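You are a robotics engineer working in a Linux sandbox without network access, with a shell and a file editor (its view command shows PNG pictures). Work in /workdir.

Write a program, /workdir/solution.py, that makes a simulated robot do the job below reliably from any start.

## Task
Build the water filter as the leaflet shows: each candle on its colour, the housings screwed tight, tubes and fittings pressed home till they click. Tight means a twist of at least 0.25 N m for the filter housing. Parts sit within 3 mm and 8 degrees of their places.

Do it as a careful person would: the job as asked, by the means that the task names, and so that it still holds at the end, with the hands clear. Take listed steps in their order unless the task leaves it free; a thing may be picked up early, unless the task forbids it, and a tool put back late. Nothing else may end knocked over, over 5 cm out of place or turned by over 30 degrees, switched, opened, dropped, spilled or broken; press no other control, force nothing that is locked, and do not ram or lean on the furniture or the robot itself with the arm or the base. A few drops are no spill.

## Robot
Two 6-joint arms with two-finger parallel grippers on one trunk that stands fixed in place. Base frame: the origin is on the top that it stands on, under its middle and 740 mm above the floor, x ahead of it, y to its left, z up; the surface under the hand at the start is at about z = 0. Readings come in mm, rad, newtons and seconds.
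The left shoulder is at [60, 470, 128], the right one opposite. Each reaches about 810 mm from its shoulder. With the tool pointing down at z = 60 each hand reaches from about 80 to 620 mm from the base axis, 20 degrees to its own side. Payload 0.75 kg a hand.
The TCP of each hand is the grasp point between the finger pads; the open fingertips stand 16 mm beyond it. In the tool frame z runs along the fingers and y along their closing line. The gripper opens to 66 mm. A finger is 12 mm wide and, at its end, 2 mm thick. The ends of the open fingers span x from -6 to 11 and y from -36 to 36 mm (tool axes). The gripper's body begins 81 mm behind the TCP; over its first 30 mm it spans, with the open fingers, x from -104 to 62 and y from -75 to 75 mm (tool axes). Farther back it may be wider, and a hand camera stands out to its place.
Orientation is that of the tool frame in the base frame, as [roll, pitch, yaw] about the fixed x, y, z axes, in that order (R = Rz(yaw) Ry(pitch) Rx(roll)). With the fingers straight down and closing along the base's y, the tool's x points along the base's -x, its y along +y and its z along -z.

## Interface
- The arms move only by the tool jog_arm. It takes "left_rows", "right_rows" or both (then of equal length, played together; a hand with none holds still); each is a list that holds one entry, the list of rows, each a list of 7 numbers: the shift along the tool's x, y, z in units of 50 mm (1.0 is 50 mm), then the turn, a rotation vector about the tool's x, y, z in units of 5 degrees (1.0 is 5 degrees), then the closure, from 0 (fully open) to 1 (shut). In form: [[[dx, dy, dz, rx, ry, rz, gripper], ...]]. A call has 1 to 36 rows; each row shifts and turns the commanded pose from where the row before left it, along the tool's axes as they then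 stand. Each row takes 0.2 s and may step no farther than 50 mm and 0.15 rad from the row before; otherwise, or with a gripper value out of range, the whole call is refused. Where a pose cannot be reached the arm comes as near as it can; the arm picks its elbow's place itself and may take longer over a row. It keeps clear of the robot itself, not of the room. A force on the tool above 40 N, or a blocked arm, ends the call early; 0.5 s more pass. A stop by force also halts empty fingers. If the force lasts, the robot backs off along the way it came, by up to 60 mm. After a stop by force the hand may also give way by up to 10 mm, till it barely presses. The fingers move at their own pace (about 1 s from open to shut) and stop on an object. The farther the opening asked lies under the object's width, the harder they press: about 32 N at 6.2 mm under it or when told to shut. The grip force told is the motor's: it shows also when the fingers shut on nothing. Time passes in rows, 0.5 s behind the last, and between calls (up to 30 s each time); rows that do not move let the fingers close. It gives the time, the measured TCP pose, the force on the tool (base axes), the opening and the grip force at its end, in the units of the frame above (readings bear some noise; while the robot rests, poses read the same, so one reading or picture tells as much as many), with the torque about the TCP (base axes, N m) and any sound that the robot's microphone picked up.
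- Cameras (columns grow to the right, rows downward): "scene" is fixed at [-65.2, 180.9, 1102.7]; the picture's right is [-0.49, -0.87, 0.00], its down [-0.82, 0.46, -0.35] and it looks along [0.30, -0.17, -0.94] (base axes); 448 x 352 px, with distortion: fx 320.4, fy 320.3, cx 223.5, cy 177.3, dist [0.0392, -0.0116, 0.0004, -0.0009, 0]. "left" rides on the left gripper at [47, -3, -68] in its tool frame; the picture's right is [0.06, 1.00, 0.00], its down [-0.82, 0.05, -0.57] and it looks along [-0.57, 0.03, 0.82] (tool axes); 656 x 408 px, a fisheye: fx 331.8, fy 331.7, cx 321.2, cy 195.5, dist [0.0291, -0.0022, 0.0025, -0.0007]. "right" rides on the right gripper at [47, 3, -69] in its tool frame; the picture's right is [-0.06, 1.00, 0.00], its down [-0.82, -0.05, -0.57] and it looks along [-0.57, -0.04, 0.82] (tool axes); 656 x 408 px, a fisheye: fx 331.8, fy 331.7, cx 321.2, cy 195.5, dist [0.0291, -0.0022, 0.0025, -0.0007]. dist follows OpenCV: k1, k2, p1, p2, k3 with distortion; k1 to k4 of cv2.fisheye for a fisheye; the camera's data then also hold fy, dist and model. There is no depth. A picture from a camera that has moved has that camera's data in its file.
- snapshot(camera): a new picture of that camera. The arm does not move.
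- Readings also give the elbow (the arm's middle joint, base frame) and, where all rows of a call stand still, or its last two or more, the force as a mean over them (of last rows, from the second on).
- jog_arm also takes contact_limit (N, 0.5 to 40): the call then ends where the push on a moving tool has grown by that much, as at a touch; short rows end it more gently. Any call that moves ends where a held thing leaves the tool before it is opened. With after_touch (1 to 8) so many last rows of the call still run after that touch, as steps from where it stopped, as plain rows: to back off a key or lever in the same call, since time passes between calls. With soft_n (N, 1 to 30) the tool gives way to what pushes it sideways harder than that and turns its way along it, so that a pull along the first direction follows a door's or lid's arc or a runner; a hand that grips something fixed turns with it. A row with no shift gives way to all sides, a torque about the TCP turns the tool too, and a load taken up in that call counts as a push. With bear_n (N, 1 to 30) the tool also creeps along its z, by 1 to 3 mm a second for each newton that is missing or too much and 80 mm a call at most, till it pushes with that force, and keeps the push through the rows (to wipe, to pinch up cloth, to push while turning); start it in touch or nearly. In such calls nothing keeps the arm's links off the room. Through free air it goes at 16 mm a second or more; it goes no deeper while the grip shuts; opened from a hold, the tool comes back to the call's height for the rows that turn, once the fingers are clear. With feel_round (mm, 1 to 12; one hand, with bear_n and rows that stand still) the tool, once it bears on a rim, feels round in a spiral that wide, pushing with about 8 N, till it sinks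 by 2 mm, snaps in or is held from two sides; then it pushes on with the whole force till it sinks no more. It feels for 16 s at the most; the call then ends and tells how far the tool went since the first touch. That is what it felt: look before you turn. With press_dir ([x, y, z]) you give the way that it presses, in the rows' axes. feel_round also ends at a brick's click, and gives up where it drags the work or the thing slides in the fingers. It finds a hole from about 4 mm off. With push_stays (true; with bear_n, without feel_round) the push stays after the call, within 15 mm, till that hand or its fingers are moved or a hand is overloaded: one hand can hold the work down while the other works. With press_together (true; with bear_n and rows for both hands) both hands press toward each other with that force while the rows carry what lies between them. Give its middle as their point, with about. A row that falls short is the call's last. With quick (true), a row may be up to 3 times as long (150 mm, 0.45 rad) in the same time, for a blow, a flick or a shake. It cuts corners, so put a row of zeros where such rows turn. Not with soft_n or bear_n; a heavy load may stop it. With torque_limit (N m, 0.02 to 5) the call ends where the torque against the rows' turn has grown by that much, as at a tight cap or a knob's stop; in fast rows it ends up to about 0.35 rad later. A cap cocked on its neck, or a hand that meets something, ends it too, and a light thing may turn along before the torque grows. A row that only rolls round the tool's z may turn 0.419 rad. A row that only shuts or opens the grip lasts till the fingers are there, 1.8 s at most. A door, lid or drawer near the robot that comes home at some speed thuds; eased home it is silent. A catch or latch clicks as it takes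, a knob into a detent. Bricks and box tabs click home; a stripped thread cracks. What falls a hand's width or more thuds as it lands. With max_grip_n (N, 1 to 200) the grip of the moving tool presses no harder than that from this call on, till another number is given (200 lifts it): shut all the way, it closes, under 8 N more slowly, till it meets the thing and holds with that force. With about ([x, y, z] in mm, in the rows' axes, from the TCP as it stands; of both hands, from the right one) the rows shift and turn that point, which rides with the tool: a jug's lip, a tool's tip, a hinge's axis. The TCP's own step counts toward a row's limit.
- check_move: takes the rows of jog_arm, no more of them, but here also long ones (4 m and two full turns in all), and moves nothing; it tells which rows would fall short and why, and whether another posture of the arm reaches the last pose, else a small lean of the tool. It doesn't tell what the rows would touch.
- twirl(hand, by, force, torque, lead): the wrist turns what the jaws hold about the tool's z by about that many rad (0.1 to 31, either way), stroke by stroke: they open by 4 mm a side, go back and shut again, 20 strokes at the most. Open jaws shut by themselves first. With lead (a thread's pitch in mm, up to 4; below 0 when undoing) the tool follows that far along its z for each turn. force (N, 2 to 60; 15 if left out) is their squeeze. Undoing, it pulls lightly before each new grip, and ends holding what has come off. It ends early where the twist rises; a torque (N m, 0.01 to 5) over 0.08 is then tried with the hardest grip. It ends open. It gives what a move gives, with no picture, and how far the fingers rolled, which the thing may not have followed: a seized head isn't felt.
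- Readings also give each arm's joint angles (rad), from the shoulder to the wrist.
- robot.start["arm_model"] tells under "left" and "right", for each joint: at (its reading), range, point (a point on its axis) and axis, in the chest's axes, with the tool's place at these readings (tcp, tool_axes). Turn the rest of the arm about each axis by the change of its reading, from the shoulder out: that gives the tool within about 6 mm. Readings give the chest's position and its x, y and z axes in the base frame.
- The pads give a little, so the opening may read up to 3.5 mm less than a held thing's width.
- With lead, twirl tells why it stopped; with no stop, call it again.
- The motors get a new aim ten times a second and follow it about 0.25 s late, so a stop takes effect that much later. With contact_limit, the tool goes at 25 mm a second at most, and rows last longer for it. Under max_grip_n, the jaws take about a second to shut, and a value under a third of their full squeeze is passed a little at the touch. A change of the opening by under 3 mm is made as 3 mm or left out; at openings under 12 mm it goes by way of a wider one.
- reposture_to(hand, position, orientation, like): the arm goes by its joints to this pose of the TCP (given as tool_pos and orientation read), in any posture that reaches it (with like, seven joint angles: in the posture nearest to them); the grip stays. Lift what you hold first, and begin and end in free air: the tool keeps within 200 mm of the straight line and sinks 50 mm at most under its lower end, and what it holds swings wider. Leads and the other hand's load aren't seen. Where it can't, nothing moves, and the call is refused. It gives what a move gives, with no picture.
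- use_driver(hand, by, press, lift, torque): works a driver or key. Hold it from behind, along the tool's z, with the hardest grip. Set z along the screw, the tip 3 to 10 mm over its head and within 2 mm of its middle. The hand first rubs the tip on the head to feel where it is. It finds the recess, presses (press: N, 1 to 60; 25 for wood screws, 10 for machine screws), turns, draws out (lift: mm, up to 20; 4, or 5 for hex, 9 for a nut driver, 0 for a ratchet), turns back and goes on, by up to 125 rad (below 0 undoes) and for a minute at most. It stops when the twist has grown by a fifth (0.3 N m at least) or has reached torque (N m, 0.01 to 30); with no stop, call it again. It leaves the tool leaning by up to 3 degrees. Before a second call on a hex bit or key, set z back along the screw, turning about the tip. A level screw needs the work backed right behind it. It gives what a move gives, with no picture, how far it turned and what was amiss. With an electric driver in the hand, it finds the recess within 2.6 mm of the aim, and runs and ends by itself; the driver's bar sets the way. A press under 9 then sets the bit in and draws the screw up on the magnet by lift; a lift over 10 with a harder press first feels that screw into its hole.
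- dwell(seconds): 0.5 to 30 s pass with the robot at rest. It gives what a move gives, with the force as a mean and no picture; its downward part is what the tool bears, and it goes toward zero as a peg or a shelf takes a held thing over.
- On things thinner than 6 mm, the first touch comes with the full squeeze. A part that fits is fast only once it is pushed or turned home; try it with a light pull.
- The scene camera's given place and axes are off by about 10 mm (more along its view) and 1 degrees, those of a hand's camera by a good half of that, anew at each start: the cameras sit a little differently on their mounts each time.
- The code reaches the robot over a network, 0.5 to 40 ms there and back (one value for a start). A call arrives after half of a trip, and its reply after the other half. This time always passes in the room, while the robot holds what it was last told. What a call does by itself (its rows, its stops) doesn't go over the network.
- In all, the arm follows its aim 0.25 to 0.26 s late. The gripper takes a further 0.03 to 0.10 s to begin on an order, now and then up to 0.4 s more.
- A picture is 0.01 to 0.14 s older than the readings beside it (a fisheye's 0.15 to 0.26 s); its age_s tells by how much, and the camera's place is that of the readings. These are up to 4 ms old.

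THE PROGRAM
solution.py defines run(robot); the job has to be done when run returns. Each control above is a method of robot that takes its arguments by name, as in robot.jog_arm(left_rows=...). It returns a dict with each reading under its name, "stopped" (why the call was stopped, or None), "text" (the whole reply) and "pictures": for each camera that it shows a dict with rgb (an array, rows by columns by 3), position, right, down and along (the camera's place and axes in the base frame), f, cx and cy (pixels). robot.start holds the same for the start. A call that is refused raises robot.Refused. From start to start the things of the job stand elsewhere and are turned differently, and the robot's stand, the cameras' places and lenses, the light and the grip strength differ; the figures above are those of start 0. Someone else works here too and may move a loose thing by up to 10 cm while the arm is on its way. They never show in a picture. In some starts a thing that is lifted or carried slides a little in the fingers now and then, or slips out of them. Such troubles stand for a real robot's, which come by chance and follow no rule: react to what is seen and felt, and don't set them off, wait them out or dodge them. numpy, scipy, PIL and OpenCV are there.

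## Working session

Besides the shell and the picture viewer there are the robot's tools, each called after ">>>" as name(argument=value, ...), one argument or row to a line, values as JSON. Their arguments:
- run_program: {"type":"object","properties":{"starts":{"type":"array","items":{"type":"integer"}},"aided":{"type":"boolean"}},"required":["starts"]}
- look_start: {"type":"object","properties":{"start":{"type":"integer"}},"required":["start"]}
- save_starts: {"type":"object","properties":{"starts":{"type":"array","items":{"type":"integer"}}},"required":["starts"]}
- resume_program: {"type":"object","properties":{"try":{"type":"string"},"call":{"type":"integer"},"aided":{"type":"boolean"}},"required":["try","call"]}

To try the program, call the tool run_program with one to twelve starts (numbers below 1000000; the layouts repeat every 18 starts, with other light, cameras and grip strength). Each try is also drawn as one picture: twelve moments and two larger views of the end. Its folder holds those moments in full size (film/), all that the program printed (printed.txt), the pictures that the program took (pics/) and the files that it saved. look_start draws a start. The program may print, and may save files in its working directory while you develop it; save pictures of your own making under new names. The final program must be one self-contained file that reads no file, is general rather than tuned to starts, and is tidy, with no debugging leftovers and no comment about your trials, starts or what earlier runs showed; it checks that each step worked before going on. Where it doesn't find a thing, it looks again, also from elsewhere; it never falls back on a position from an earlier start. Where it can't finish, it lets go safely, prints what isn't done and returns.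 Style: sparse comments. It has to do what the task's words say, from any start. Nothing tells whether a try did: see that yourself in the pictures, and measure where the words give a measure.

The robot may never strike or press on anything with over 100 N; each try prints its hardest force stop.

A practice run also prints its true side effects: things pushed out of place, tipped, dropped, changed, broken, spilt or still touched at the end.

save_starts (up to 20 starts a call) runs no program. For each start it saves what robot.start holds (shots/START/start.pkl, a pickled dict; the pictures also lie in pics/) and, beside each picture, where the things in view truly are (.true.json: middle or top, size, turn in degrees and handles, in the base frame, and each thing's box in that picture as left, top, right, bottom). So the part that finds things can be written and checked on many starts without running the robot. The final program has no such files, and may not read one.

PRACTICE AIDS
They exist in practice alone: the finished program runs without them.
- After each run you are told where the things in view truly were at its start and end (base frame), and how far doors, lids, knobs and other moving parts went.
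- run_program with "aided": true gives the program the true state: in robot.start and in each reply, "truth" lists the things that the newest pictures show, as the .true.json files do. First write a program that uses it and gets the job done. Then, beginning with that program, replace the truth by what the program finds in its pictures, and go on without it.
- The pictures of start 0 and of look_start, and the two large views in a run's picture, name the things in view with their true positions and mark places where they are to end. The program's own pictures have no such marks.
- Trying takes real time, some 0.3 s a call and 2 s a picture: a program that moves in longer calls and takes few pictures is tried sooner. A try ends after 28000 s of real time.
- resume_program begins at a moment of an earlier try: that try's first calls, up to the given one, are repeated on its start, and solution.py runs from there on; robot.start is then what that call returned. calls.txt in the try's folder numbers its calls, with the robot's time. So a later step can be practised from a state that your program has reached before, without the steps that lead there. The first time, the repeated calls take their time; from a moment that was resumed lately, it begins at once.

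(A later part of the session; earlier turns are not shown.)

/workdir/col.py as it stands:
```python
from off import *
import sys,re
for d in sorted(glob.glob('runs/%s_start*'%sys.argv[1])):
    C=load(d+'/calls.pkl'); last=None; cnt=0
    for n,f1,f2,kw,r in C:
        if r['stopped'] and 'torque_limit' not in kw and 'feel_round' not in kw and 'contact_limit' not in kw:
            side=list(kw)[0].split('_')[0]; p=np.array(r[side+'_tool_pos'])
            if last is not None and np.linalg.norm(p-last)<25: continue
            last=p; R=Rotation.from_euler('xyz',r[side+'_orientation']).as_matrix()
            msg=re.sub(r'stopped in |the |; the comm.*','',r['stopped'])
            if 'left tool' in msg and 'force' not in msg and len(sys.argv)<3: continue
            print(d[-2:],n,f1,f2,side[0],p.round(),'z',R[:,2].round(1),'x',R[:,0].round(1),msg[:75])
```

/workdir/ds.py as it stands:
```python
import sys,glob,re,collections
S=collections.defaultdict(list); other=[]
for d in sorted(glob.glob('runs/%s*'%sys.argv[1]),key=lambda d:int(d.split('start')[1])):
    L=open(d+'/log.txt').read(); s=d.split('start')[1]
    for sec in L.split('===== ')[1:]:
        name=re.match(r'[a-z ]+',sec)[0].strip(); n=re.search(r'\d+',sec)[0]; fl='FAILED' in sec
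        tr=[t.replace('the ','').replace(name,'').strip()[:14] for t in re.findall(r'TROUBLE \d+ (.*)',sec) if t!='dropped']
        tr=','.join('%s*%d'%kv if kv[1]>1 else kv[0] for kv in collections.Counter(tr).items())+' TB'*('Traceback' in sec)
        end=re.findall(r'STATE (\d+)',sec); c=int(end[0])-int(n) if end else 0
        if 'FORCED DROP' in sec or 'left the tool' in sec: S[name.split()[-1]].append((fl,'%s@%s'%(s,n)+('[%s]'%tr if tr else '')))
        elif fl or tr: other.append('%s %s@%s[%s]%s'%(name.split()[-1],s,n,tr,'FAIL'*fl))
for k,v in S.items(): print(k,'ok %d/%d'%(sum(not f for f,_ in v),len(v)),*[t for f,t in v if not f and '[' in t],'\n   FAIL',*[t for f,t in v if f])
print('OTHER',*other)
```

>>> run_program(
  starts=[73,74,75,76,77,78,79,80,81,82,83,84],
  aided=true,
)

```text
start 73: the program ran to its end; ended at 3608 s after 2068 calls; force stops 9, the hardest at 54 N; side effects: none; picture: runs/031_start73/film.png
truly, at the start (base frame, mm): sealing ring middle [227.0, -451.0, 18.0], turned -86.0 degrees; sediment candle middle [394.0, -105.0, 38.0], turned -78.0 degrees; candle bung middle [177.0, -569.0, 14.0], turned -71.0 degrees; sealing ring middle [315.0, -445.0, 18.0], turned -86.0 degrees; carbon candle middle [457.0, -18.0, 38.0], turned -93.0 degrees; candle bung middle [232.0, -551.0, 14.0], turned -71.0 degrees; sealing ring middle [403.0, -438.0, 18.0], turned -86.0 degrees; mineral candle middle [373.0, -31.0, 38.0], turned -73.0 degrees; candle bung middle [287.0, -532.0, 14.0], turned -71.0 degrees; filter housing middle [425.0, -173.0, 50.0], turned -96.0 degrees; filter housing middle [394.0, -261.0, 50.0], turned -88.0 degrees; filter housing middle [442.0, -354.0, 50.0], turned -91.0 degrees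; link tube middle [124.0, 121.0, 32.0], turned -92.0 degrees; link tube middle [174.0, 120.0, 32.0], turned -92.0 degrees; inlet elbow middle [266.0, 100.0, 25.0], turned -92.0 degrees; pressure gauge middle [231.0, 144.0, 26.0], turned -92.0 degrees
truly, at the end (base frame, mm):

start 74: the program ran to its end; ended at 3455 s after 2095 calls; force stops 4, the hardest at 47 N; side effects: none; picture: runs/031_start74/film.png
truly, at the start (base frame, mm): sealing ring middle [286.0, -446.0, 18.0], turned -87.0 degrees; sediment candle middle [396.0, -102.0, 38.0], turned -88.0 degrees; candle bung middle [189.0, -528.0, 14.0], turned -90.0 degrees; sealing ring middle [374.0, -441.0, 18.0], turned -87.0 degrees; carbon candle middle [379.0, 38.0, 38.0], turned -84.0 degrees; candle bung middle [247.0, -528.0, 14.0], turned -90.0 degrees; sealing ring middle [462.0, -437.0, 18.0], turned -87.0 degrees; mineral candle middle [372.0, -43.0, 38.0], turned -68.0 degrees; candle bung middle [305.0, -528.0, 14.0], turned -90.0 degrees; filter housing middle [396.0, -170.0, 50.0], turned -101.0 degrees; filter housing middle [400.0, -270.0, 50.0], turned -81.0 degrees; filter housing middle [397.0, -358.0, 50.0], turned -88.0 degrees; link tube middle [117.0, 96.0, 32.0], turned -97.0 degrees; link tube middle [166.0, 90.0, 32.0], turned -97.0 degrees; inlet elbow middle [257.0, 63.0, 25.0], turned -97.0 degrees; pressure gauge middle [226.0, 109.0, 26.0], turned -97.0 degrees
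truly, at the end (base frame, mm): sealing ring middle [282.0, -61.0, 32.0], turned 32.0 degrees; sediment candle middle [281.0, -62.0, 82.0], turned -111.0 degrees; candle bung middle [281.0, -63.0, 120.0], turned -127.0 degrees; sealing ring middle [289.0, -151.0, 32.0], turned -79.0 degrees; carbon candle middle [290.0, -152.0, 82.0], turned -91.0 degrees; candle bung middle [290.0, -152.0, 120.0], turned -106.0 degrees; sealing ring middle [298.0, -241.0, 32.0], turned -52.0 degrees; mineral candle middle [298.0, -241.0, 82.0], turned -87.0 degrees; candle bung middle [298.0, -241.0, 120.0], turned -119.0 degrees; filter housing middle [298.0, -241.0, 84.0], turned -101.0 degrees; filter housing middle [290.0, -151.0, 84.0], turned -147.0 degrees; filter housing middle [281.0, -62.0, 84.0], turned 66.0 degrees; link tube middle [227.0, -203.0, 57.0], turned -85.0 degrees; link tube middle [219.0, -113.0, 57.0], turned -85.0 degrees; inlet elbow middle [261.0, 25.0, 15.0], turned -92.0 degrees; pressure gauge middle [207.0, 19.0, 31.0], turned 77.0 degrees

start 75: the program ran to its end; ended at 2075 s after 1415 calls; force stops 1, the hardest at 40 N; side effects: none; picture: runs/031_start75/film.png
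truly, at the start (base frame, mm): sealing ring middle [233.0, -511.0, 18.0], turned -89.0 degrees; sediment candle middle [367.0, -129.0, 38.0], turned -78.0 degrees; candle bung middle [110.0, -595.0, 14.0], turned -88.0 degrees; sealing ring middle [321.0, -510.0, 18.0], turned -89.0 degrees; carbon candle middle [378.0, 0.0, 38.0], turned -85.0 degrees; candle bung middle [168.0, -592.0, 14.0], turned -88.0 degrees; sealing ring middle [409.0, -509.0, 18.0], turned -89.0 degrees; mineral candle middle [440.0, -130.0, 38.0], turned -69.0 degrees; candle bung middle [226.0, -590.0, 14.0], turned -88.0 degrees; filter housing middle [419.0, -222.0, 50.0], turned -108.0 degrees; filter housing middle [411.0, -320.0, 50.0], turned -66.0 degrees; filter housing middle [406.0, -429.0, 50.0], turned -89.0 degrees; link tube middle [161.0, 108.0, 32.0], turned -88.0 degrees; link tube middle [211.0, 110.0, 32.0], turned -88.0 degrees; inlet elbow middle [304.0, 97.0, 25.0], turned -88.0 degrees; pressure gauge middle [267.0, 137.0, 26.0], turned -88.0 degrees
truly, at the end (base frame, mm): sealing ring middle [274.0, -116.0, 32.0], turned -118.0 degrees; sediment candle middle [274.0, -117.0, 82.0], turned -66.0 degrees; candle bung middle [274.0, -117.0, 120.0], turned -8.0 degrees; sealing ring middle [269.0, -207.0, 32.0], turned -36.0 degrees; carbon candle middle [269.0, -206.0, 82.0], turned -87.0 degrees; candle bung middle [269.0, -207.0, 120.0], turned -92.0 degrees; sealing ring middle [265.0, -297.0, 32.0], turned -34.0 degrees; mineral candle middle [266.0, -296.0, 82.0], turned -74.0 degrees; candle bung middle [265.0, -296.0, 120.0], turned -122.0 degrees; filter housing middle [265.0, -296.0, 84.0], turned -105.0 degrees; filter housing middle [270.0, -207.0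, 84.0], turned -65.0 degrees; filter housing middle [274.0, -117.0, 84.0], turned -50.0 degrees; link tube middle [201.0, -248.0, 57.0], turned 87.0 degrees; link tube middle [205.0, -159.0, 57.0], turned -93.0 degrees; inlet elbow middle [256.0, -56.0, 46.0], turned -56.0 degrees; pressure gauge middle [209.0, -83.0, 51.0], turned -92.0 degrees

start 76: the program ran to its end; ended at 1916 s after 1312 calls; force stops 2, the hardest at 40 N; side effects: none; picture: runs/031_start76/film.png
truly, at the start (base frame, mm): sealing ring middle [240.0, -451.0, 18.0], turned -97.0 degrees; sediment candle middle [389.0, -117.0, 38.0], turned -97.0 degrees; candle bung middle [164.0, -557.0, 14.0], turned -94.0 degrees; sealing ring middle [328.0, -461.0, 18.0], turned -97.0 degrees; carbon candle middle [378.0, 23.0, 38.0], turned -95.0 degrees; candle bung middle [222.0, -562.0, 14.0], turned -94.0 degrees; sealing ring middle [415.0, -472.0, 18.0], turned -97.0 degrees; mineral candle middle [423.0, -37.0, 38.0], turned -102.0 degrees; candle bung middle [280.0, -566.0, 14.0], turned -94.0 degrees; filter housing middle [408.0, -197.0, 50.0], turned -85.0 degrees; filter housing middle [405.0, -275.0, 50.0], turned -98.0 degrees; filter housing middle [451.0, -357.0, 50.0], turned -88.0 degrees; link tube middle [231.0, 116.0, 32.0], turned -87.0 degrees; link tube middle [281.0, 119.0, 32.0], turned -87.0 degrees; inlet elbow middle [374.0, 107.0, 25.0], turned -87.0 degrees; pressure gauge middle [336.0, 148.0, 26.0], turned -87.0 degrees
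truly, at the end (base frame, mm): sealing ring middle [303.0, -85.0, 32.0], turned -136.0 degrees; sediment candle middle [303.0, -85.0, 82.0], turned -119.0 degrees; candle bung middle [302.0, -85.0, 120.0], turned 177.0 degrees; sealing ring middle [302.0, -175.0, 32.0], turned -119.0 degrees; carbon candle middle [302.0, -175.0, 82.0], turned -94.0 degrees; candle bung middle [302.0, -174.0, 121.0], turned -63.0 degrees; sealing ring middle [302.0, -265.0, 32.0], turned -62.0 degrees; mineral candle middle [302.0, -265.0, 82.0], turned -114.0 degrees; candle bung middle [302.0, -264.0, 120.0], turned -124.0 degrees; filter housing middle [302.0, -265.0, 84.0], turned -73.0 degrees; filter housing middle [303.0, -85.0, 84.0], turned -86.0 degrees; filter housing middle [302.0, -175.0, 84.0], turned -50.0 degrees; link tube middle [235.0, -220.0, 57.0], turned -91.0 degrees; link tube middle [236.0, -130.0, 57.0], turned -89.0 degrees; inlet elbow middle [194.0, -8.0, 8.0], turned -171.0 degrees; pressure gauge middle [236.0, -54.0, 51.0], turned -93.0 degrees

start 77: the program ran to its end; ended at 3820 s after 2260 calls; force stops 4, the hardest at 44 N; side effects: none; picture: runs/031_start77/film.png
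truly, at the start (base frame, mm): sealing ring middle [293.0, -440.0, 18.0], turned -84.0 degrees; sediment candle middle [453.0, -64.0, 38.0], turned -83.0 degrees; candle bung middle [252.0, -543.0, 14.0], turned -72.0 degrees; sealing ring middle [381.0, -430.0, 18.0], turned -84.0 degrees; carbon candle middle [429.0, 81.0, 38.0], turned -58.0 degrees; candle bung middle [307.0, -525.0, 14.0], turned -72.0 degrees; sealing ring middle [468.0, -421.0, 18.0], turned -84.0 degrees; mineral candle middle [437.0, -1.0, 38.0], turned -68.0 degrees; candle bung middle [362.0, -508.0, 14.0], turned -72.0 degrees; filter housing middle [423.0, -158.0, 50.0], turned -69.0 degrees; filter housing middle [467.0, -249.0, 50.0], turned -95.0 degrees; filter housing middle [458.0, -341.0, 50.0], turned -94.0 degrees; link tube middle [285.0, 169.0, 32.0], turned -87.0 degrees; link tube middle [335.0, 171.0, 32.0], turned -87.0 degrees; inlet elbow middle [429.0, 159.0, 25.0], turned -87.0 degrees; pressure gauge middle [391.0, 199.0, 26.0], turned -87.0 degrees
truly, at the end (base frame, mm): sealing ring middle [315.0, -69.0, 32.0], turned -173.0 degrees; sediment candle middle [315.0, -69.0, 82.0], turned -70.0 degrees; candle bung middle [315.0, -69.0, 120.0], turned 146.0 degrees; sealing ring middle [324.0, -158.0, 32.0], turned -46.0 degrees; carbon candle middle [323.0, -159.0, 82.0], turned -81.0 degrees; candle bung middle [324.0, -158.0, 120.0], turned -112.0 degrees; sealing ring middle [332.0, -248.0, 32.0], turned 53.0 degrees; mineral candle middle [448.0, -200.0, 18.0], turned -70.0 degrees; candle bung middle [262.0, -449.0, 9.0], turned 4.0 degrees; filter housing middle [332.0, -248.0, 84.0], turned -37.0 degrees; filter housing middle [324.0, -158.0, 84.0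], turned -44.0 degrees; filter housing middle [315.0, -69.0, 84.0], turned 158.0 degrees; link tube middle [261.0, -210.0, 57.0], turned -85.0 degrees; link tube middle [253.0, -120.0, 57.0], turned -85.0 degrees; inlet elbow middle [274.0, -10.0, 50.0], turned -146.0 degrees; pressure gauge middle [235.0, -11.0, 50.0], turned -110.0 degrees

start 78: the program ran to its end; ended at 1623 s after 1088 calls; force stops 0; side effects: none; picture: runs/031_start78/film.png
truly, at the start (base frame, mm): sealing ring middle [277.0, -460.0, 18.0], turned -84.0 degrees; sediment candle middle [381.0, -113.0, 38.0], turned -82.0 degrees; candle bung middle [191.0, -537.0, 14.0], turned -84.0 degrees; sealing ring middle [365.0, -451.0, 18.0], turned -84.0 degrees; carbon candle middle [374.0, 44.0, 38.0], turned -123.0 degrees; candle bung middle [249.0, -531.0, 14.0], turned -84.0 degrees; sealing ring middle [453.0, -443.0, 18.0], turned -84.0 degrees; mineral candle middle [390.0, -42.0, 38.0], turned -73.0 degrees; candle bung middle [306.0, -525.0, 14.0], turned -84.0 degrees; filter housing middle [410.0, -183.0, 50.0], turned -83.0 degrees; filter housing middle [412.0, -263.0, 50.0], turned -90.0 degrees; filter housing middle [417.0, -367.0, 50.0], turned -79.0 degrees; link tube middle [84.0, 80.0, 32.0], turned -90.0 degrees; link tube middle [134.0, 79.0, 32.0], turned -90.0 degrees; inlet elbow middle [227.0, 62.0, 25.0], turned -90.0 degrees; pressure gauge middle [191.0, 104.0, 26.0], turned -90.0 degrees
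truly, at the end (base frame, mm): sealing ring middle [289.0, -82.0, 32.0], turned -22.0 degrees; sediment candle middle [290.0, -82.0, 82.0], turned -88.0 degrees; candle bung middle [290.0, -81.0, 120.0], turned 3.0 degrees; sealing ring middle [298.0, -172.0, 32.0], turned -48.0 degrees; carbon candle middle [298.0, -172.0, 82.0], turned -148.0 degrees; candle bung middle [299.0, -171.0, 120.0], turned -65.0 degrees; sealing ring middle [306.0, -261.0, 32.0], turned -22.0 degrees; mineral candle middle [306.0, -261.0, 82.0], turned -98.0 degrees; candle bung middle [306.0, -261.0, 120.0], turned -96.0 degrees; filter housing middle [306.0, -261.0, 84.0], turned -80.0 degrees; filter housing middle [298.0, -171.0, 84.0], turned -170.0 degrees; filter housing middle [289.0, -82.0, 84.0], turned -27.0 degrees; link tube middle [235.0, -223.0, 57.0], turned -85.0 degrees; link tube middle [227.0, -133.0, 57.0], turned -86.0 degrees; inlet elbow middle [283.0, -17.0, 51.0], turned -85.0 degrees; pressure gauge middle [220.0, -58.0, 51.0], turned -81.0 degrees

start 79: the program ran to its end; ended at 2750 s after 1751 calls; force stops 0; side effects: none; picture: runs/031_start79/film.png
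truly, at the start (base frame, mm): sealing ring middle [255.0, -472.0, 18.0], turned -94.0 degrees; sediment candle middle [434.0, -120.0, 38.0], turned -97.0 degrees; candle bung middle [235.0, -553.0, 14.0], turned -91.0 degrees; sealing ring middle [343.0, -479.0, 18.0], turned -94.0 degrees; carbon candle middle [416.0, 15.0, 38.0], turned -101.0 degrees; candle bung middle [293.0, -554.0, 14.0], turned -91.0 degrees; sealing ring middle [430.0, -485.0, 18.0], turned -94.0 degrees; mineral candle middle [420.0, -56.0, 38.0], turned -114.0 degrees; candle bung middle [351.0, -555.0, 14.0], turned -91.0 degrees; filter housing middle [431.0, -192.0, 50.0], turned -86.0 degrees; filter housing middle [428.0, -268.0, 50.0], turned -92.0 degrees; filter housing middle [404.0, -389.0, 50.0], turned -119.0 degrees; link tube middle [272.0, 102.0, 32.0], turned -88.0 degrees; link tube middle [322.0, 104.0, 32.0], turned -88.0 degrees; inlet elbow middle [416.0, 91.0, 25.0], turned -88.0 degrees; pressure gauge middle [378.0, 132.0, 26.0], turned -88.0 degrees
truly, at the end (base frame, mm): sealing ring middle [304.0, -93.0, 32.0], turned 103.0 degrees; sediment candle middle [304.0, -93.0, 82.0], turned 78.0 degrees; candle bung middle [304.0, -92.0, 120.0], turned -178.0 degrees; sealing ring middle [306.0, -184.0, 32.0], turned -81.0 degrees; carbon candle middle [307.0, -183.0, 82.0], turned -108.0 degrees; candle bung middle [307.0, -182.0, 120.0], turned -72.0 degrees; sealing ring middle [309.0, -273.0, 32.0], turned -57.0 degrees; mineral candle middle [308.0, -273.0, 82.0], turned -115.0 degrees; candle bung middle [309.0, -272.0, 120.0], turned -124.0 degrees; filter housing middle [308.0, -273.0, 84.0], turned 35.0 degrees; filter housing middle [306.0, -183.0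, 84.0], turned -112.0 degrees; filter housing middle [304.0, -93.0, 84.0], turned -93.0 degrees; link tube middle [240.0, -230.0, 57.0], turned -89.0 degrees; link tube middle [238.0, -140.0, 57.0], turned -88.0 degrees; inlet elbow middle [421.0, -24.0, 8.0], turned 107.0 degrees; pressure gauge middle [237.0, -65.0, 51.0], turned -90.0 degrees

start 80: the program ran to its end; ended at 3977 s after 2245 calls; force stops 1, the hardest at 44 N; side effects: none; picture: runs/031_start80/film.png
truly, at the start (base frame, mm): sealing ring middle [220.0, -461.0, 18.0], turned -91.0 degrees; sediment candle middle [408.0, -128.0, 38.0], turned -97.0 degrees; candle bung middle [168.0, -583.0, 14.0], turned -73.0 degrees; sealing ring middle [308.0, -462.0, 18.0], turned -91.0 degrees; carbon candle middle [391.0, 46.0, 38.0], turned -103.0 degrees; candle bung middle [224.0, -566.0, 14.0], turned -73.0 degrees; sealing ring middle [396.0, -464.0, 18.0], turned -91.0 degrees; mineral candle middle [415.0, -71.0, 38.0], turned -92.0 degrees; candle bung middle [279.0, -549.0, 14.0], turned -73.0 degrees; filter housing middle [401.0, -204.0, 50.0], turned -98.0 degrees; filter housing middle [404.0, -311.0, 50.0], turned -83.0 degrees; filter housing middle [404.0, -392.0, 50.0], turned -91.0 degrees; link tube middle [121.0, 56.0, 32.0], turned -71.0 degrees; link tube middle [168.0, 72.0, 32.0], turned -71.0 degrees; inlet elbow middle [261.0, 87.0, 25.0], turned -71.0 degrees; pressure gauge middle [214.0, 115.0, 26.0], turned -71.0 degrees
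truly, at the end (base frame, mm): sealing ring middle [309.0, -100.0, 32.0], turned -35.0 degrees; sediment candle middle [309.0, -101.0, 82.0], turned -112.0 degrees; candle bung middle [309.0, -101.0, 120.0], turned -136.0 degrees; sealing ring middle [307.0, -190.0, 32.0], turned -49.0 degrees; carbon candle middle [458.0, 254.0, 19.0], turned 86.0 degrees; candle bung middle [183.0, -339.0, 12.0], turned 149.0 degrees; sealing ring middle [306.0, -280.0, 32.0], turned 22.0 degrees; mineral candle middle [305.0, -281.0, 82.0], turned 91.0 degrees; candle bung middle [306.0, -280.0, 120.0], turned 99.0 degrees; filter housing middle [305.0, -280.0, 84.0], turned -114.0 degrees; filter housing middle [307.0, -190.0, 84.0], turned -148.0 degrees; filter housing middle [309.0, -100.0, 84.0], turned -80.0 degrees; link tube middle [239.0, -235.0, 57.0], turned -91.0 degrees; link tube middle [241.0, -145.0, 57.0], turned -91.0 degrees; inlet elbow middle [301.0, 13.0, 8.0], turned 156.0 degrees; pressure gauge middle [243.0, -69.0, 51.0], turned -145.0 degrees

start 81: the program ran to its end; ended at 1643 s after 1182 calls; force stops 1, the hardest at 40 N; side effects: none; picture: runs/031_start81/film.png
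truly, at the start (base frame, mm): sealing ring middle [198.0, -441.0, 18.0], turned -88.0 degrees; sediment candle middle [456.0, -116.0, 38.0], turned -92.0 degrees; candle bung middle [269.0, -547.0, 14.0], turned -81.0 degrees; sealing ring middle [286.0, -439.0, 18.0], turned -88.0 degrees; carbon candle middle [423.0, 31.0, 38.0], turned -100.0 degrees; candle bung middle [326.0, -538.0, 14.0], turned -81.0 degrees; sealing ring middle [374.0, -436.0, 18.0], turned -88.0 degrees; mineral candle middle [391.0, -33.0, 38.0], turned -78.0 degrees; candle bung middle [384.0, -528.0, 14.0], turned -81.0 degrees; filter housing middle [470.0, -181.0, 50.0], turned -85.0 degrees; filter housing middle [423.0, -264.0, 50.0], turned -84.0 degrees; filter housing middle [454.0, -375.0, 50.0], turned -86.0 degrees; link tube middle [214.0, 156.0, 32.0], turned -97.0 degrees; link tube middle [263.0, 149.0, 32.0], turned -97.0 degrees; inlet elbow middle [353.0, 121.0, 25.0], turned -97.0 degrees; pressure gauge middle [323.0, 168.0, 26.0], turned -97.0 degrees
truly, at the end (base frame, mm): sealing ring middle [312.0, -70.0, 32.0], turned -58.0 degrees; sediment candle middle [312.0, -69.0, 82.0], turned -120.0 degrees; candle bung middle [312.0, -70.0, 120.0], turned 12.0 degrees; sealing ring middle [318.0, -160.0, 32.0], turned -40.0 degrees; carbon candle middle [317.0, -159.0, 82.0], turned -95.0 degrees; candle bung middle [317.0, -160.0, 120.0], turned -75.0 degrees; sealing ring middle [323.0, -249.0, 32.0], turned -60.0 degrees; mineral candle middle [323.0, -249.0, 82.0], turned -103.0 degrees; candle bung middle [323.0, -249.0, 120.0], turned -123.0 degrees; filter housing middle [318.0, -159.0, 84.0], turned -78.0 degrees; filter housing middle [323.0, -249.0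, 84.0], turned -65.0 degrees; filter housing middle [312.0, -70.0, 84.0], turned -39.0 degrees; link tube middle [254.0, -209.0, 57.0], turned -86.0 degrees; link tube middle [248.0, -119.0, 57.0], turned -86.0 degrees; inlet elbow middle [358.0, 49.0, 8.0], turned 70.0 degrees; pressure gauge middle [243.0, -44.0, 51.0], turned -16.0 degrees

start 82: the program ran to its end; ended at 2557 s after 1617 calls; force stops 3, the hardest at 66 N; side effects: none; picture: runs/031_start82/film.png
truly, at the start (base frame, mm): sealing ring middle [274.0, -441.0, 18.0], turned -93.0 degrees; sediment candle middle [376.0, -103.0, 38.0], turned -91.0 degrees; candle bung middle [176.0, -562.0, 14.0], turned -88.0 degrees; sealing ring middle [361.0, -446.0, 18.0], turned -93.0 degrees; carbon candle middle [384.0, -26.0, 38.0], turned -68.0 degrees; candle bung middle [234.0, -560.0, 14.0], turned -88.0 degrees; sealing ring middle [449.0, -451.0, 18.0], turned -93.0 degrees; mineral candle middle [449.0, -76.0, 38.0], turned -82.0 degrees; candle bung middle [292.0, -558.0, 14.0], turned -88.0 degrees; filter housing middle [403.0, -174.0, 50.0], turned -74.0 degrees; filter housing middle [415.0, -267.0, 50.0], turned -91.0 degrees; filter housing middle [424.0, -349.0, 50.0], turned -82.0 degrees; link tube middle [294.0, 125.0, 32.0], turned -75.0 degrees; link tube middle [342.0, 138.0, 32.0], turned -75.0 degrees; inlet elbow middle [436.0, 146.0, 25.0], turned -75.0 degrees; pressure gauge middle [391.0, 178.0, 26.0], turned -75.0 degrees
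truly, at the end (base frame, mm): sealing ring middle [292.0, -77.0, 32.0], turned 67.0 degrees; sediment candle middle [291.0, -77.0, 82.0], turned -114.0 degrees; candle bung middle [292.0, -77.0, 120.0], turned 170.0 degrees; sealing ring middle [296.0, -167.0, 32.0], turned -63.0 degrees; carbon candle middle [297.0, -167.0, 82.0], turned -56.0 degrees; candle bung middle [297.0, -167.0, 120.0], turned -138.0 degrees; sealing ring middle [301.0, -257.0, 32.0], turned -42.0 degrees; mineral candle middle [301.0, -257.0, 82.0], turned -81.0 degrees; candle bung middle [301.0, -257.0, 120.0], turned -130.0 degrees; filter housing middle [296.0, -167.0, 84.0], turned -26.0 degrees; filter housing middle [301.0, -257.0, 84.0], turned -76.0 degrees; filter housing middle [292.0, -77.0, 84.0], turned -44.0 degrees; link tube middle [232.0, -216.0, 57.0], turned -87.0 degrees; link tube middle [227.0, -126.0, 57.0], turned -87.0 degrees; inlet elbow middle [284.0, -14.0, 52.0], turned -44.0 degrees; pressure gauge middle [223.0, -50.0, 51.0], turned -87.0 degrees

start 83: the program ran to its end; ended at 3785 s after 2318 calls; force stops 9, the hardest at 51 N; side effects: none; picture: runs/031_start83/film.png
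truly, at the start (base frame, mm): sealing ring middle [240.0, -486.0, 18.0], turned -89.0 degrees; sediment candle middle [408.0, -134.0, 38.0], turned -90.0 degrees; candle bung middle [245.0, -592.0, 14.0], turned -73.0 degrees; sealing ring middle [328.0, -484.0, 18.0], turned -89.0 degrees; carbon candle middle [451.0, 17.0, 38.0], turned -80.0 degrees; candle bung middle [301.0, -575.0, 14.0], turned -73.0 degrees; sealing ring middle [416.0, -481.0, 18.0], turned -89.0 degrees; mineral candle middle [418.0, -57.0, 38.0], turned -98.0 degrees; candle bung middle [356.0, -559.0, 14.0], turned -73.0 degrees; filter housing middle [418.0, -217.0, 50.0], turned -81.0 degrees; filter housing middle [419.0, -302.0, 50.0], turned -75.0 degrees; filter housing middle [395.0, -400.0, 50.0], turned -87.0 degrees; link tube middle [230.0, 118.0, 32.0], turned -87.0 degrees; link tube middle [279.0, 120.0, 32.0], turned -87.0 degrees; inlet elbow middle [373.0, 109.0, 25.0], turned -87.0 degrees; pressure gauge middle [335.0, 149.0, 26.0], turned -87.0 degrees
truly, at the end (base frame, mm): sealing ring middle [298.0, -106.0, 32.0], turned -50.0 degrees; sediment candle middle [298.0, -107.0, 82.0], turned -47.0 degrees; candle bung middle [298.0, -107.0, 120.0], turned 10.0 degrees; sealing ring middle [302.0, -196.0, 32.0], turned -23.0 degrees; carbon candle middle [301.0, -196.0, 82.0], turned -28.0 degrees; candle bung middle [302.0, -196.0, 120.0], turned 34.0 degrees; sealing ring middle [306.0, -286.0, 32.0], turned -166.0 degrees; mineral candle middle [305.0, -286.0, 82.0], turned 139.0 degrees; candle bung middle [306.0, -286.0, 120.0], turned -48.0 degrees; filter housing middle [306.0, -286.0, 84.0], turned -86.0 degrees; filter housing middle [302.0, -196.0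, 84.0], turned -89.0 degrees; filter housing middle [243.0, -482.0, 50.0], turned -58.0 degrees; link tube middle [237.0, -245.0, 57.0], turned -88.0 degrees; link tube middle [233.0, -155.0, 57.0], turned -87.0 degrees; inlet elbow middle [174.0, 20.0, 20.0], turned 82.0 degrees; pressure gauge middle [230.0, -79.0, 51.0], turned -158.0 degrees

start 84: the program ran to its end; ended at 2855 s after 1704 calls; force stops 10, the hardest at 52 N; side effects: none; picture: runs/031_start84/film.png
truly, at the start (base frame, mm): sealing ring middle [236.0, -454.0, 18.0], turned -87.0 degrees; sediment candle middle [405.0, -103.0, 38.0], turned -87.0 degrees; candle bung middle [260.0, -570.0, 14.0], turned -89.0 degrees; sealing ring middle [324.0, -450.0, 18.0], turned -87.0 degrees; carbon candle middle [404.0, 56.0, 38.0], turned -97.0 degrees; candle bung middle [318.0, -569.0, 14.0], turned -89.0 degrees; sealing ring middle [412.0, -446.0, 18.0], turned -87.0 degrees; mineral candle middle [408.0, -22.0, 38.0], turned -83.0 degrees; candle bung middle [376.0, -568.0, 14.0], turned -89.0 degrees; filter housing middle [413.0, -180.0, 50.0], turned -92.0 degrees; filter housing middle [398.0, -275.0, 50.0], turned -87.0 degrees; filter housing middle [407.0, -361.0, 50.0], turned -87.0 degrees; link tube middle [124.0, 68.0, 32.0], turned -80.0 degrees; link tube middle [173.0, 77.0, 32.0], turned -80.0 degrees; inlet elbow middle [268.0, 77.0, 25.0], turned -80.0 degrees; pressure gauge middle [225.0, 112.0, 26.0], turned -80.0 degrees
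truly, at the end (base frame, mm):
```

```bash
cd /workdir; export OMP_NUM_THREADS=1; rm -rf src_031; cp -r src src_031; python3 idx.py; python3 ds.py 031 | cut -c1-260
```

```text
14773
ring ok 16/17 73@360[is not in fing*2] 74@61[is not in fing*3] 76@125[hand does not ] 77@187[is not in fing] 79@125[is not in fing*4] 80@147[right arm was ,is not in fing*3] 82@61[is not in fing] 83@61[is not in fing*4] 
   FAIL 73@115[hand does not *4,is not in fing*2,right arm was *2,is not where i]
candle ok 7/10 80@646[right arm was ] 
   FAIL 73@592[no  is found] 77@416[cannot be reac*9] 80@351[no  is found*2]
bung ok 12/15 77@591[cannot be reac*2] 79@711[is not in fing] 82@445[hand does not *3] 83@751[head is not wh*2] 
   FAIL 77@779 80@841 84@268[no  is found*4]
tube ok 10/11 74@1109[is not in fing] 75@848[is not where i] 83@1397[hand does not ] 
   FAIL 84@943[hand does not *9]
gauge ok 5/8 83@1556[does not go in,sits badly in ] 
   FAIL 74@1305[no  is found*3] 77@1601[no  is found*2] 84@1220[no  is found*3]
knob ok 8/9 76@1245[right arm was ] 78@989[right arm was *2] 82@1404[is not where i,right arm was ,hand does not ] 
   FAIL 80@2001[cannot be reac*9]
housing ok 8/8 74@707[hand does not *3] 
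   FAIL
elbow ok 0/9 
   FAIL 74@1603[cannot be reac*9] 75@1059[left arm was s,sits badly in *3,hand does not ] 76@955[sits badly in *2,is not in fing*6] 77@1898[hand does not ,does not go in,no  is found] 79@1281[cannot be reac*9] 80@1714[sits badly in ,hand does not ] 81@903[is n
OTHER bung 73@1000[hand does not ]FAIL bung 73@1276[is not in fing,hand does not ,cannot be reac*8]FAIL spout 74@1776[is not in fing*16,is not where i*2]FAIL housing 78@496[does not come ] tube 79@1162[hand does not ] spout 79@1450[is not in fing*13,is not whe
```

```bash
cd /workdir && export OMP_NUM_THREADS=1; python3 ds.py 031 | tail -1 | cut -c1-1500; cat sec.py; python3 col.py 031 | cut -c1-200 | head -50
```

```text
OTHER bung 73@1000[hand does not ]FAIL bung 73@1276[is not in fing,hand does not ,cannot be reac*8]FAIL spout 74@1776[is not in fing*16,is not where i*2]FAIL housing 78@496[does not come ] tube 79@1162[hand does not ] spout 79@1450[is not in fing*13,is not where i*6]FAIL bung 80@781[cannot be reac*4] candle 83@379[head is not wh*4] candle 83@546[head is not wh*2] housing 83@933[head is not wh*9]FAIL
import sys,re,glob
rx=sys.argv[1]; lim=int(sys.argv[2])
for a in sys.argv[3:]:
    s,n=a.split('@'); d=sorted(glob.glob('runs/*_start'+s))[-1]
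    for sec in open(d+'/log.txt').read().split('===== ')[1:]:
        if re.search(r'\d+',sec)[0]==n:
            L=[l for l in sec.split('\n')[1:] if re.search(rx,l)][:lim]
            def sh(l):
                l=re.sub(r'-?\d+\.\d*(e-?\d+)?',lambda m:'%d'%round(float(m[0])) if abs(float(m[0]))>=3 else ('%.1f'%float(m[0])).replace('0.','.'),l)
                l=re.sub(r' +',' ',l).replace('[ ','[').replace(' ]',']').replace(',','').replace('TROUBLE','!!').replace('jog_arm stopped in ','').replace('the ','')
                return re.sub(r' yaw -?\d+','',re.sub(r'(track \d+) \[.*?\]',r'\1',l)).strip()[:80]
            print('##',a,sec.split()[0]+':',' | '.join(map(sh,L)))
73 156 drive settle r [ 326. -223.   37.] z [ 0.3 -0.5 -0.8] x [ 0.7 -0.5  0.5] row 1 (right hand): force on tool passed its limit at 40 N (readings are fr
73 278 drive settle r [ 312. -176.   79.] z [-0.5  0.2 -0.9] x [0.2 1.  0.1] row 3 (right hand): force on tool passed its limit at 49 N (readings are fr
73 298 drive move r [ 351. -212.   98.] z [-0.5  0.3 -0.8] x [0.1 1.  0.3] row 4 (right hand): force on tool passed its limit at 48 N (readings are fr
73 323 drive settle r [ 320. -206.   51.] z [-0.2  0.1 -1. ] x [0.1 1.  0.1] row 1 (right hand): force on tool passed its limit at 45 N (readings are fr
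73 443 drive settle r [ 278. -238.   65.] z [ 0.   0.3 -1. ] x [-0.6 -0.8 -0.3] row 1 (right hand): force on tool passed its limit at 40 N (readings are fr
73 543 grip recover r [ 159. -314.   26.] z [-0.3 -0.  -0.9] x [-0.3  1.   0.1] row 1 (right hand): force on tool passed its limit at 52 N (readings are fr
73 1051 drive settle r [ 291. -188.   62.] z [-0.2 -0.5 -0.8] x [ 0.3  0.8 -0.6] row 3 (right hand): force on tool passed its limit at 46 N (readings are fr
73 1314 drive settle r [ 271. -480.   26.] z [-0.3  0.1 -1. ] x [-0.9  0.2  0.3] row 2 (right hand): force on tool passed its limit at 54 N (readings are fr
74 747 drive settle r [ 372. -228.   47.] z [-0.2  0.3 -1. ] x [-0.4  0.9  0.3] row 1 (right hand): force on tool passed its limit at 41 N (readings are fr
74 1286 drive settle r [ 121. -246.   23.] z [-0.2  0.6 -0.7] x [ 0.2 -0.7 -0.7] row 1 (right hand): force on tool passed its limit at 47 N (readings are fr
75 1264 drive settle l [394.  64.  40.] z [-0.2 -0.6 -0.7] x [ 0.3  0.7 -0.7] row 3 (left hand): force on tool passed its limit at 40 N (readings are fro
76 167 drive settle r [ 347. -442.   31.] z [ 0.  -0.2 -1. ] x [-1. -0. -0.] row 1 (right hand): force on tool passed its limit at 40 N (readings are fr
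76 1286 drive follow r [ 240. -307.  162.] z [ 0.4 -0.1 -0.9] x [0.9 0.  0.4] row 12 (right hand): arm was blocked (upper arm on something outside)
77 264 drive settle r [ 330. -219.   77.] z [-0.1  0.2 -1. ] x [-0.8 -0.6 -0. ] row 2 (right hand): force on tool passed its limit at 42 N (readings are fr
77 1972 drive settle l [149. 105.  25.] z [-0.6  0.5 -0.7] x [ 0.5 -0.5 -0.7] row 2 (left hand): force on tool passed its limit at 44 N (readings are fro
78 1028 drive follow r [ 237. -304.  203.] z [ 0.4  0.  -0.9] x [-0.9 -0.  -0.4] row 27 (right hand): arm was blocked (upper arm on something outside)
80 679 drive move r [ 372. -205.   37.] z [ 0.6 -0.  -0.8] x [0.8 0.1 0.6] row 4 (right hand): force on tool passed its limit at 44 N (readings are fr
81 963 drive settle l [226.  49.  26.] z [ 0.5 -0.4 -0.7] x [ 0.6 -0.5  0.7] row 1 (left hand): force on tool passed its limit at 40 N (readings are fro
82 481 drive settle r [ 387. -312.   42.] z [-0.   0.1 -1. ] x [-0.8  0.7  0.1] row 3 (right hand): force on tool passed its limit at 49 N (readings are fr
82 1444 drive follow r [ 326. -335.  224.] z [-0.6  0.5 -0.6] x [-0.7  0.1  0.7] row 24 (right hand): force on tool passed its limit at 66 N (readings are f
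83 1479 drive settle r [ 152. -264.   18.] z [ 0.7  0.  -0.8] x [0.8 0.  0.7] row 1 (right hand): force on tool passed its limit at 48 N (readings are fr
83 1731 drive settle r [223. -70. 100.] z [ 0.6 -0.5 -0.7] x [ 0.5 -0.5  0.8] row 1 (right hand): force on tool passed its limit at 40 N (readings are fr
83 1940 drive settle l [230.  22.  21.] z [-0.6 -0.1 -0.8] x [-0.8 -0.1  0.6] row 1 (left hand): force on tool passed its limit at 43 N (readings are fro
83 2001 bear press l [275. -37.  59.] z [ 0.7 -0.1 -0.7] x [ 0.8 -0.   0.7] row 1 (left hand): force on tool passed its limit at 51 N (readings are fro
84 984 drive settle r [ 240. -219.   60.] z [ 0.4 -0.4 -0.9] x [ 0.6 -0.6  0.5] row 2 (right hand): force on tool passed its limit at 52 N (readings are fr
84 1646 drive settle r [ 287. -308.   46.] z [ 0.8 -0.1 -0.6] x [ 0.6 -0.1  0.8] row 1 (right hand): force on tool passed its limit at 40 N (readings are fr
84 1655 drive move r [ 150. -306.   44.] z [-0.3  0.7 -0.7] x [ 0.1 -0.7 -0.7] row 1 (right hand): arm was blocked (hand on robot's body)
```

```bash
cd /workdir && cat src/b_kit.py
```

```text
# ---------------------------------------------------------------- the kit

PLATE, DISC, COLLET = 30., 44., 47.8
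NEAR_ROW, LEAFLET = -66.9, 425.
IN_TRAY, FLAT = ('tube', 'gauge', 'elbow'), ('tube', 'elbow')
BOSSES = {'cream': 90., 'black': 0., 'green': -90.}
COLLETS = [(NEAR_ROW, y, 'blue') for y in (70, 20, -20, -70)] + [(NEAR_ROW, 120, 'black'), (0, 147.9, 'orange')]
HEAD_POSTS = ([(0, y, 23.5, PLATE, DISC) for y in BOSSES.values()] + [(0, y, 6, DISC, 56) for y in BOSSES.values()] +
              [(x, y, 8, PLATE, COLLET) for x, y, _ in COLLETS] + [(0, -147.9, 8, PLATE, COLLET), (NEAR_ROW, -120, 3, PLATE, 46)])
PLATE_POSTS = [(x, y, 24, -9, PLATE - 3) for x in (-68, -25, 18) for y in np.linspace(-148, 148, 11)]


def plate_sides(z, colour):
    x0, x1, y = -89.9, 39.33, 169.7
    sides = [([x0, -y + 6, z], [x0, y - 6, z], [-1, 0, 0], 60), ([x1, -y + 6, z], [x1, y - 6, z], [1, 0, 0], 60),
             ([x0 + 6, y, z], [x1 - 6, y, z], [0, 1, 0], 30), ([x0 + 6, -y, z], [x1 - 6, -y, z], [0, -1, 0], 30)]
    return [line(*side, colour, 'wood') for side in sides]


def head_model(eye):
    edges = [circle([0, y, DISC], 19.9, 48, colour, 'grey') for colour, y in BOSSES.items()]
    for x, y, colour in COLLETS:
        edges.append(far(circle([x, y, COLLET], 7.88, 28, colour, 'grey'), eye, .1))
        edges.append(near(circle([x, y, 45.5], 7.93, 28, colour, 'grey'), eye, .1))
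    edges.append(far(circle([0, -147.9, COLLET], 5.2, 30, 'grey', 'dark', hole=True), eye, .1))
    return edges + [far(side, eye, 0) for side in plate_sides(28.17, 'white')] + [near(side, eye) for side in plate_sides(6.5, 'grey')]


def ring_model(eye):
    return flanks(circle([0, 0, 2], 26.2, 60, None).points, 2, eye, 'red')


def candle_model(colour):
    return lambda eye: [far(circle([0, 0, 75], 19.1, 60, 'white'), eye, 0), near(circle([0, 0, 70.2], 18.8, 60, None, colour), eye, .1),
                        circle([0, 0, 75], 6.3, 30, 'white', hole=True), *flanks(post(10, 66, 16), 18.5, eye, colour),
                        near(circle([0, 0, 5], 18.5, 60, colour), eye, .08)]


DOME = lathe((27.15, 18), (27.15, 88.3), (25.2, 92.7), (18.3, 96.8), (12.8, 99.2))
BUNG_CAP = lathe((12, 8.9), (12, 16), (11.6, 17))
KNOB = np.r_[lathe((14, 1), (14, 15.5), n=10), lathe((11, 19))]
BARREL = shift(z=33.3) @ turn('x', -90)
ELBOW = [lathe((8.1, 21.5), (8.3, 33), (8, 35.2), (7.2, 37.2), (5.9, 38.9), (4.2, 40.2), (2.1, 41)),
         apply(BARREL, lathe((8, 0), (8, 18.2), (7, 22.4)))]
COLLAR = lathe((8.15, 18), (8.15, 33.6), (4.5, 36.9))
HOOK = np.r_[bend(26, 135, 26, 180, 90, 12), bend(38.5, 135, 26, 90, 0, 12), post(132, 125, 3, y=64.5)]


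def tube_path(foot):
    return np.r_[[[0, 25, foot]], bend(14.6, 38.4, 10.4, 0, 90, 5), bend(-14.6, 38.4, 10.4, 90, 180, 5), [[0, -25, foot]]]


def bowl_model(eye):
    glass = outline([DOME], eye, 2, None)
    return [keep(glass, glass.points[:, 2] > 19), far(circle([0, 0, 14.15], 27.6, 90, 'blue', hole=True), eye, -.15)]


def housing_model(eye):
    return [near(circle([0, 0, 0], 28.2, 90, 'blue'), eye, .02), *bowl_model(eye)]


def knob_model(eye):
    """The knob's glossy side mirrors the ground, so only its top rim can be trusted."""
    edge = outline([KNOB], eye, .7, 'petrol')
    return [keep(edge, edge.points[:, 2] > 12)]


def gauge_model(eye):
    return [circle([0, 0, 42], 18.3, 90, 'white', 'dark'), near(circle([0, 0, 26.7], 20, 60, None), eye, .05)]


def mouth_model(eye):
    return [circle([0, 0, 22.4], 4.7, 24, None, hole=True)] if unit(eye - 22.4 * UP)[2] > .3 else []


def elbow_model(eye):
    return [outline(ELBOW, eye, .9, 'amber'), *placed(mouth_model, BARREL)(eye)]


def shoulder_model(eye):
    """The spout is a mirror: what faces upward stands out best, which is the shoulder of its collar and its hook."""
    edge, toward = outline([COLLAR[60:]], eye, .7, 'grey'), unit(eye * [1, 1, 0])
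    beside = np.abs(edge.points @ np.cross(UP, toward)) > 5.3
    return [keep(edge, beside | (edge.points @ toward > 0)), near(circle([0, 0, 36.9], 4.5, 30, None), eye, .2)]


def spout_model(eye):
    return shoulder_model(eye) + flanks(HOOK, 4, eye, None)


def spout_foot_model(eye):
    edge = outline([COLLAR, lathe((3.55, -1.9), (4.45, -1), (4.5, 60))], eye, 1., None)
    return shoulder_model(eye) + [keep(edge, edge.points[:, 2] < 32.6)]


def disc(outer, inner=0.):
    return lambda x, y: np.maximum(np.hypot(x, y) - outer, inner - np.hypot(x, y) if inner else -outer)


def bar(y0, y1, radius):
    return lambda x, y: np.hypot(x, y - np.clip(y, y0, y1)) - radius


def cloud(points, radius):
    return [(x, y, radius, z - radius, z + radius) for x, y, z in points]


# A part's frame lies at the middle of its foot. model: its edges as it stands; whole: those with its stem free. rest: its pose
# where it is kept. mark: the material, the height and the shape of its top; yaws: the turns of that shape that differ; nudges:
# other poses that show much the same top. posts: upright cylinders (x, y, radius, bottom, top) that it fills.
Kind = namedtuple('Kind', 'count model rest mark posts yaws nudges whole', defaults=([0], [], None))
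KINDS = {
    'ring': Kind(3, ring_model, shift(z=16), ('red', 2, disc(28.5, 23.8)), [(0, 0, 28, 0, 4)]),
    **{colour + ' candle': Kind(1, candle_model(colour), shift(), ('white', 75, disc(18.5, 5.9)), [(0, 0, 18.5, 0, 75)]) for colour in BOSSES},
    'bung': Kind(3, body('ochre', 1.1, BUNG_CAP), shift(z=5), ('yellow', 14, disc(12.5)), [(0, 0, 5.5, 0, 9), (0, 0, 12, 9, 17)]),
    'housing': Kind(3, housing_model, shift(), ('glass', 88, disc(27)), [(0, 0, 28, 0, 100)]),
    'tube': Kind(2, body('blue', 1.3, *pipe(tube_path(17.5), 4.75)), shift(z=5), ('blue', 49, bar(-24, 24, 5)),
                 [(0, y, 5, 0 if abs(y) > 20 else 44, 53) for y in np.linspace(-25, 25, 7)], range(-90, 90, 15),
                 [shift(y=8), shift(y=-8)], body('blue', 1., *pipe(tube_path(0), 4.75))),
    'gauge': Kind(1, gauge_model, shift(z=5), ('white', 42, disc(18.3)), [(0, 0, 5, 0, 27), (0, 0, 20, 27, 42)]),
    'elbow': Kind(1, elbow_model, shift(z=4.5) @ turn('x', -4), ('orange', 33, bar(0, 15, 8)),
                  [(0, 0, 5, 0, 21), (0, 0, 8, 21, 41), (0, 15, 8, 25, 41)], range(-180, 180, 30),
                  [shift(y=7) @ turn('z', yaw) @ shift(y=-7) for yaw in (180, 35, -35, 145, -145, 70, -70, 110, -110)]),
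    'knob': Kind(1, knob_model, shift(), ('teal', 12, disc(14)), [(0, 0, 13.5, 0, 19)], [0], [turn('z', 12), turn('z', 24)]),
    'spout': Kind(1, shoulder_model, shift(z=5) @ turn('x', -2), None,
                  [(0, 0, 8.5, 0, 35), (0, 0, 5, 35, 135), *cloud(HOOK[::2], 5.5)], whole=spout_foot_model),
}


def with_underside(model, radius):
    return lambda eye: model(eye) + [circle([0, 0, 0], radius, 20, None)] * bool(unit(eye)[2] < -.25)


def lying_candle_model(colour):
    def model(eye):
        ends = outline([lathe((19, 0), (19, 75))], eye, 2, None)
        return [keep(ends, np.abs(ends.points[:, 2] - 37.5) > 34), *flanks(post(8, 67, 26), 18.5, eye, colour),
                seam(18.8, 4.8, -1, eye, colour), seam(18.8, 70.2, 1, eye, colour)]
    return model


def lying_housing_model(eye):
    edge = outline([DOME, lathe((28.2, 0), (28.2, 14))], eye, 2, None)
    return [keep(edge, edge.points[:, 2] > 19), keep(edge._replace(inner='blue'), edge.points[:, 2] < 13), seam(28, 14.2, 1, eye, 'blue')]


def lying_gauge_model(eye):
    return [outline([lathe((20, 26.7), (20, 42))], eye, 2.5, None)] + gauge_model(eye)[:int(unit(eye - 42 * UP)[2] > .1)]


# How a part looks after a fall. colour, middle: its most telling patch and how far up it that lies; tilts: those to look for;
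# rests: those at which it lies still on level ground.
Fallen = namedtuple('Fallen', 'model colour middle tilts rests')
FALLEN = {
    'ring': Fallen(ring_model, 'red', 2, (0, 22, 42), (0,)),
    **{colour + ' candle': Fallen(lying_candle_model(colour), colour, 37.5, (0, 65, 90), (0, 180, 90)) for colour in BOSSES},
    'bung': Fallen(with_underside(body('ochre', 1.1, BUNG_CAP, lathe((5.8, 0), (5.8, 9))), 5.8), 'yellow', 11, (0, 49, 90, 180), (0, 49, 90, 180)),
    'housing': Fallen(lying_housing_model, 'blue', 7, (0, 70, 90, 110), (0, 90)),
    'tube': Fallen(body('blue', 2., *pipe(tube_path(0), 4.75)), 'blue', 33, (0, 60, 90, 120), (90,)),
    'gauge': Fallen(lying_gauge_model, 'white', 42, (0, 58, 90), (58, 90)),
    'elbow': Fallen(body('orange', 1.3, *ELBOW, lathe((4.6, -1), (4.6, 22))), 'orange', 27, (0, 90, -90), (90,)),
    'knob': Fallen(with_underside(body('petrol', 1., KNOB), 3), 'teal', 9.5, (0, 90, 180), (0, 90, 180)),
}


def merit(found):
    return found.hits - .7 * (found.tried - found.hits)


def fallen_candidates(picture, fallen, tilt, spots):
    """Poses about these spots in which the outline of a fallen part best encloses its colours."""
    steps, matches, guesses = np.array(list(product(range(-24, 25, 3), repeat=2))), {}, []
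    for spot, yaw in product(spots, range(0, 360, 15)):
        T, score = upright(spot, yaw) @ turn('y', tilt) @ shift(z=-fallen.middle), np.zeros(len(steps))
        seen = inv(picture.camera) @ T
        for edge, side in product(fallen.model(inv(seen)[:3, 3]), (1, -1)):
            if edge.inner not in matches:
                matches[edge.inner] = cv2.GaussianBlur(np.float32(tint(picture.img, edge.inner)), (0, 0), 1.5)
            edge = keep(edge, picture.shows(apply(seen, edge.points)))
            u, v = (picture.project(apply(seen, edge.points - 2 * side * edge.outward)).round().astype(int)[:, None] + steps).T
            score += side * matches[edge.inner].take(v * picture.free.shape[1] + u, mode='clip').sum(1)
        pixel = picture.project(apply(inv(picture.camera), spot)) + steps[score.argmax()]
        guesses.append((score.max(), pose(p=picture.on_level(pixel, spot[2]) - spot) @ T))
    return [T for _, T in sorted(guesses, key=lambda guess: -guess[0])[:6]]


def candidates(picture, kind):
    """Poses at which the picture shows the top of such a part."""
    colour, height, shape = kind.mark
    colours, seen, spots = picture.plan_view(kind.rest[2, 3] + height)
    match = (tint(colours, colour) * seen).astype(np.float32)
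    x, y = np.meshgrid(*[np.arange(-34., 35, 2)] * 2)
    scores = []
    for yaw in np.radians(kind.yaws):
        gap = shape(x * np.cos(yaw) + y * np.sin(yaw), y * np.cos(yaw) - x * np.sin(yaw))
        inside, beside = gap < 0, (gap > 1) & (gap < 6)
        beside = beside / np.maximum(np.hypot(x, y), 3) ** 2
        scores.append(cv2.filter2D(match, -1, inside / inside.sum() - beside / beside.sum()))
    best, which, found = np.max(scores, 0), np.argmax(scores, 0), []
    while best.max() > .38 and len(found) < 7:
        peak = np.unravel_index(best.argmax(), best.shape)
        found.append(upright(spots[peak], kind.yaws[which[peak]]) @ pose(kind.rest[:3, :3]) @ shift(z=-height))
        best[np.linalg.norm(spots - spots[peak], axis=-1) < 30] = 0
    return found


def refine(picture, model, T, sigma, reaches=(10, 6, 3, 2), nudges=(), enough=.7):
    return best_fit([(picture, picture.camera, model)], T, sigma, reaches, nudges, enough)


def find_border(pictures, heading, beyond, longest):
    """The nearest straight end of the wooden top toward a heading: a frame with x across it, and its seen length."""
    way, points = turn('z', heading)[:3, 0], []
    for picture in pictures:
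        colours, seen, spots = picture.plan_view(0.)
        wood, pale = (seen & (tint(colours, name) > .4) for name in ('wood', 'grey'))
        step = -np.round(way[1::-1]).astype(int)
        ends = wood & ~np.roll(wood, step, (0, 1)) & np.roll(pale, 8 * step, (0, 1)) & (spots @ way > beyond)
        points.append(spots[ends])
    points, lines = np.concatenate(points), []
    for yaw in heading + np.arange(-25, 25.1, 1):
        x, y, _ = apply(turn('z', -yaw), points).T
        for level in np.unique(np.round(x / 4) * 4):
            along = np.unique(np.round(y[np.abs(x - level) < 4] / 4)) * 4
            if len(along) > 35:
                along = max((along[(along >= first) & (along < first + longest)] for first in along), key=len)
                lines.append((len(along) - .15 * level / np.cos(np.radians(yaw - heading)), yaw, level, along[1], along[-2]))
    if not lines:
        return None, 0
    _, yaw, level, first, last = max(lines)
    return turn('z', yaw) @ shift(level, (first + last) / 2), last - first
```

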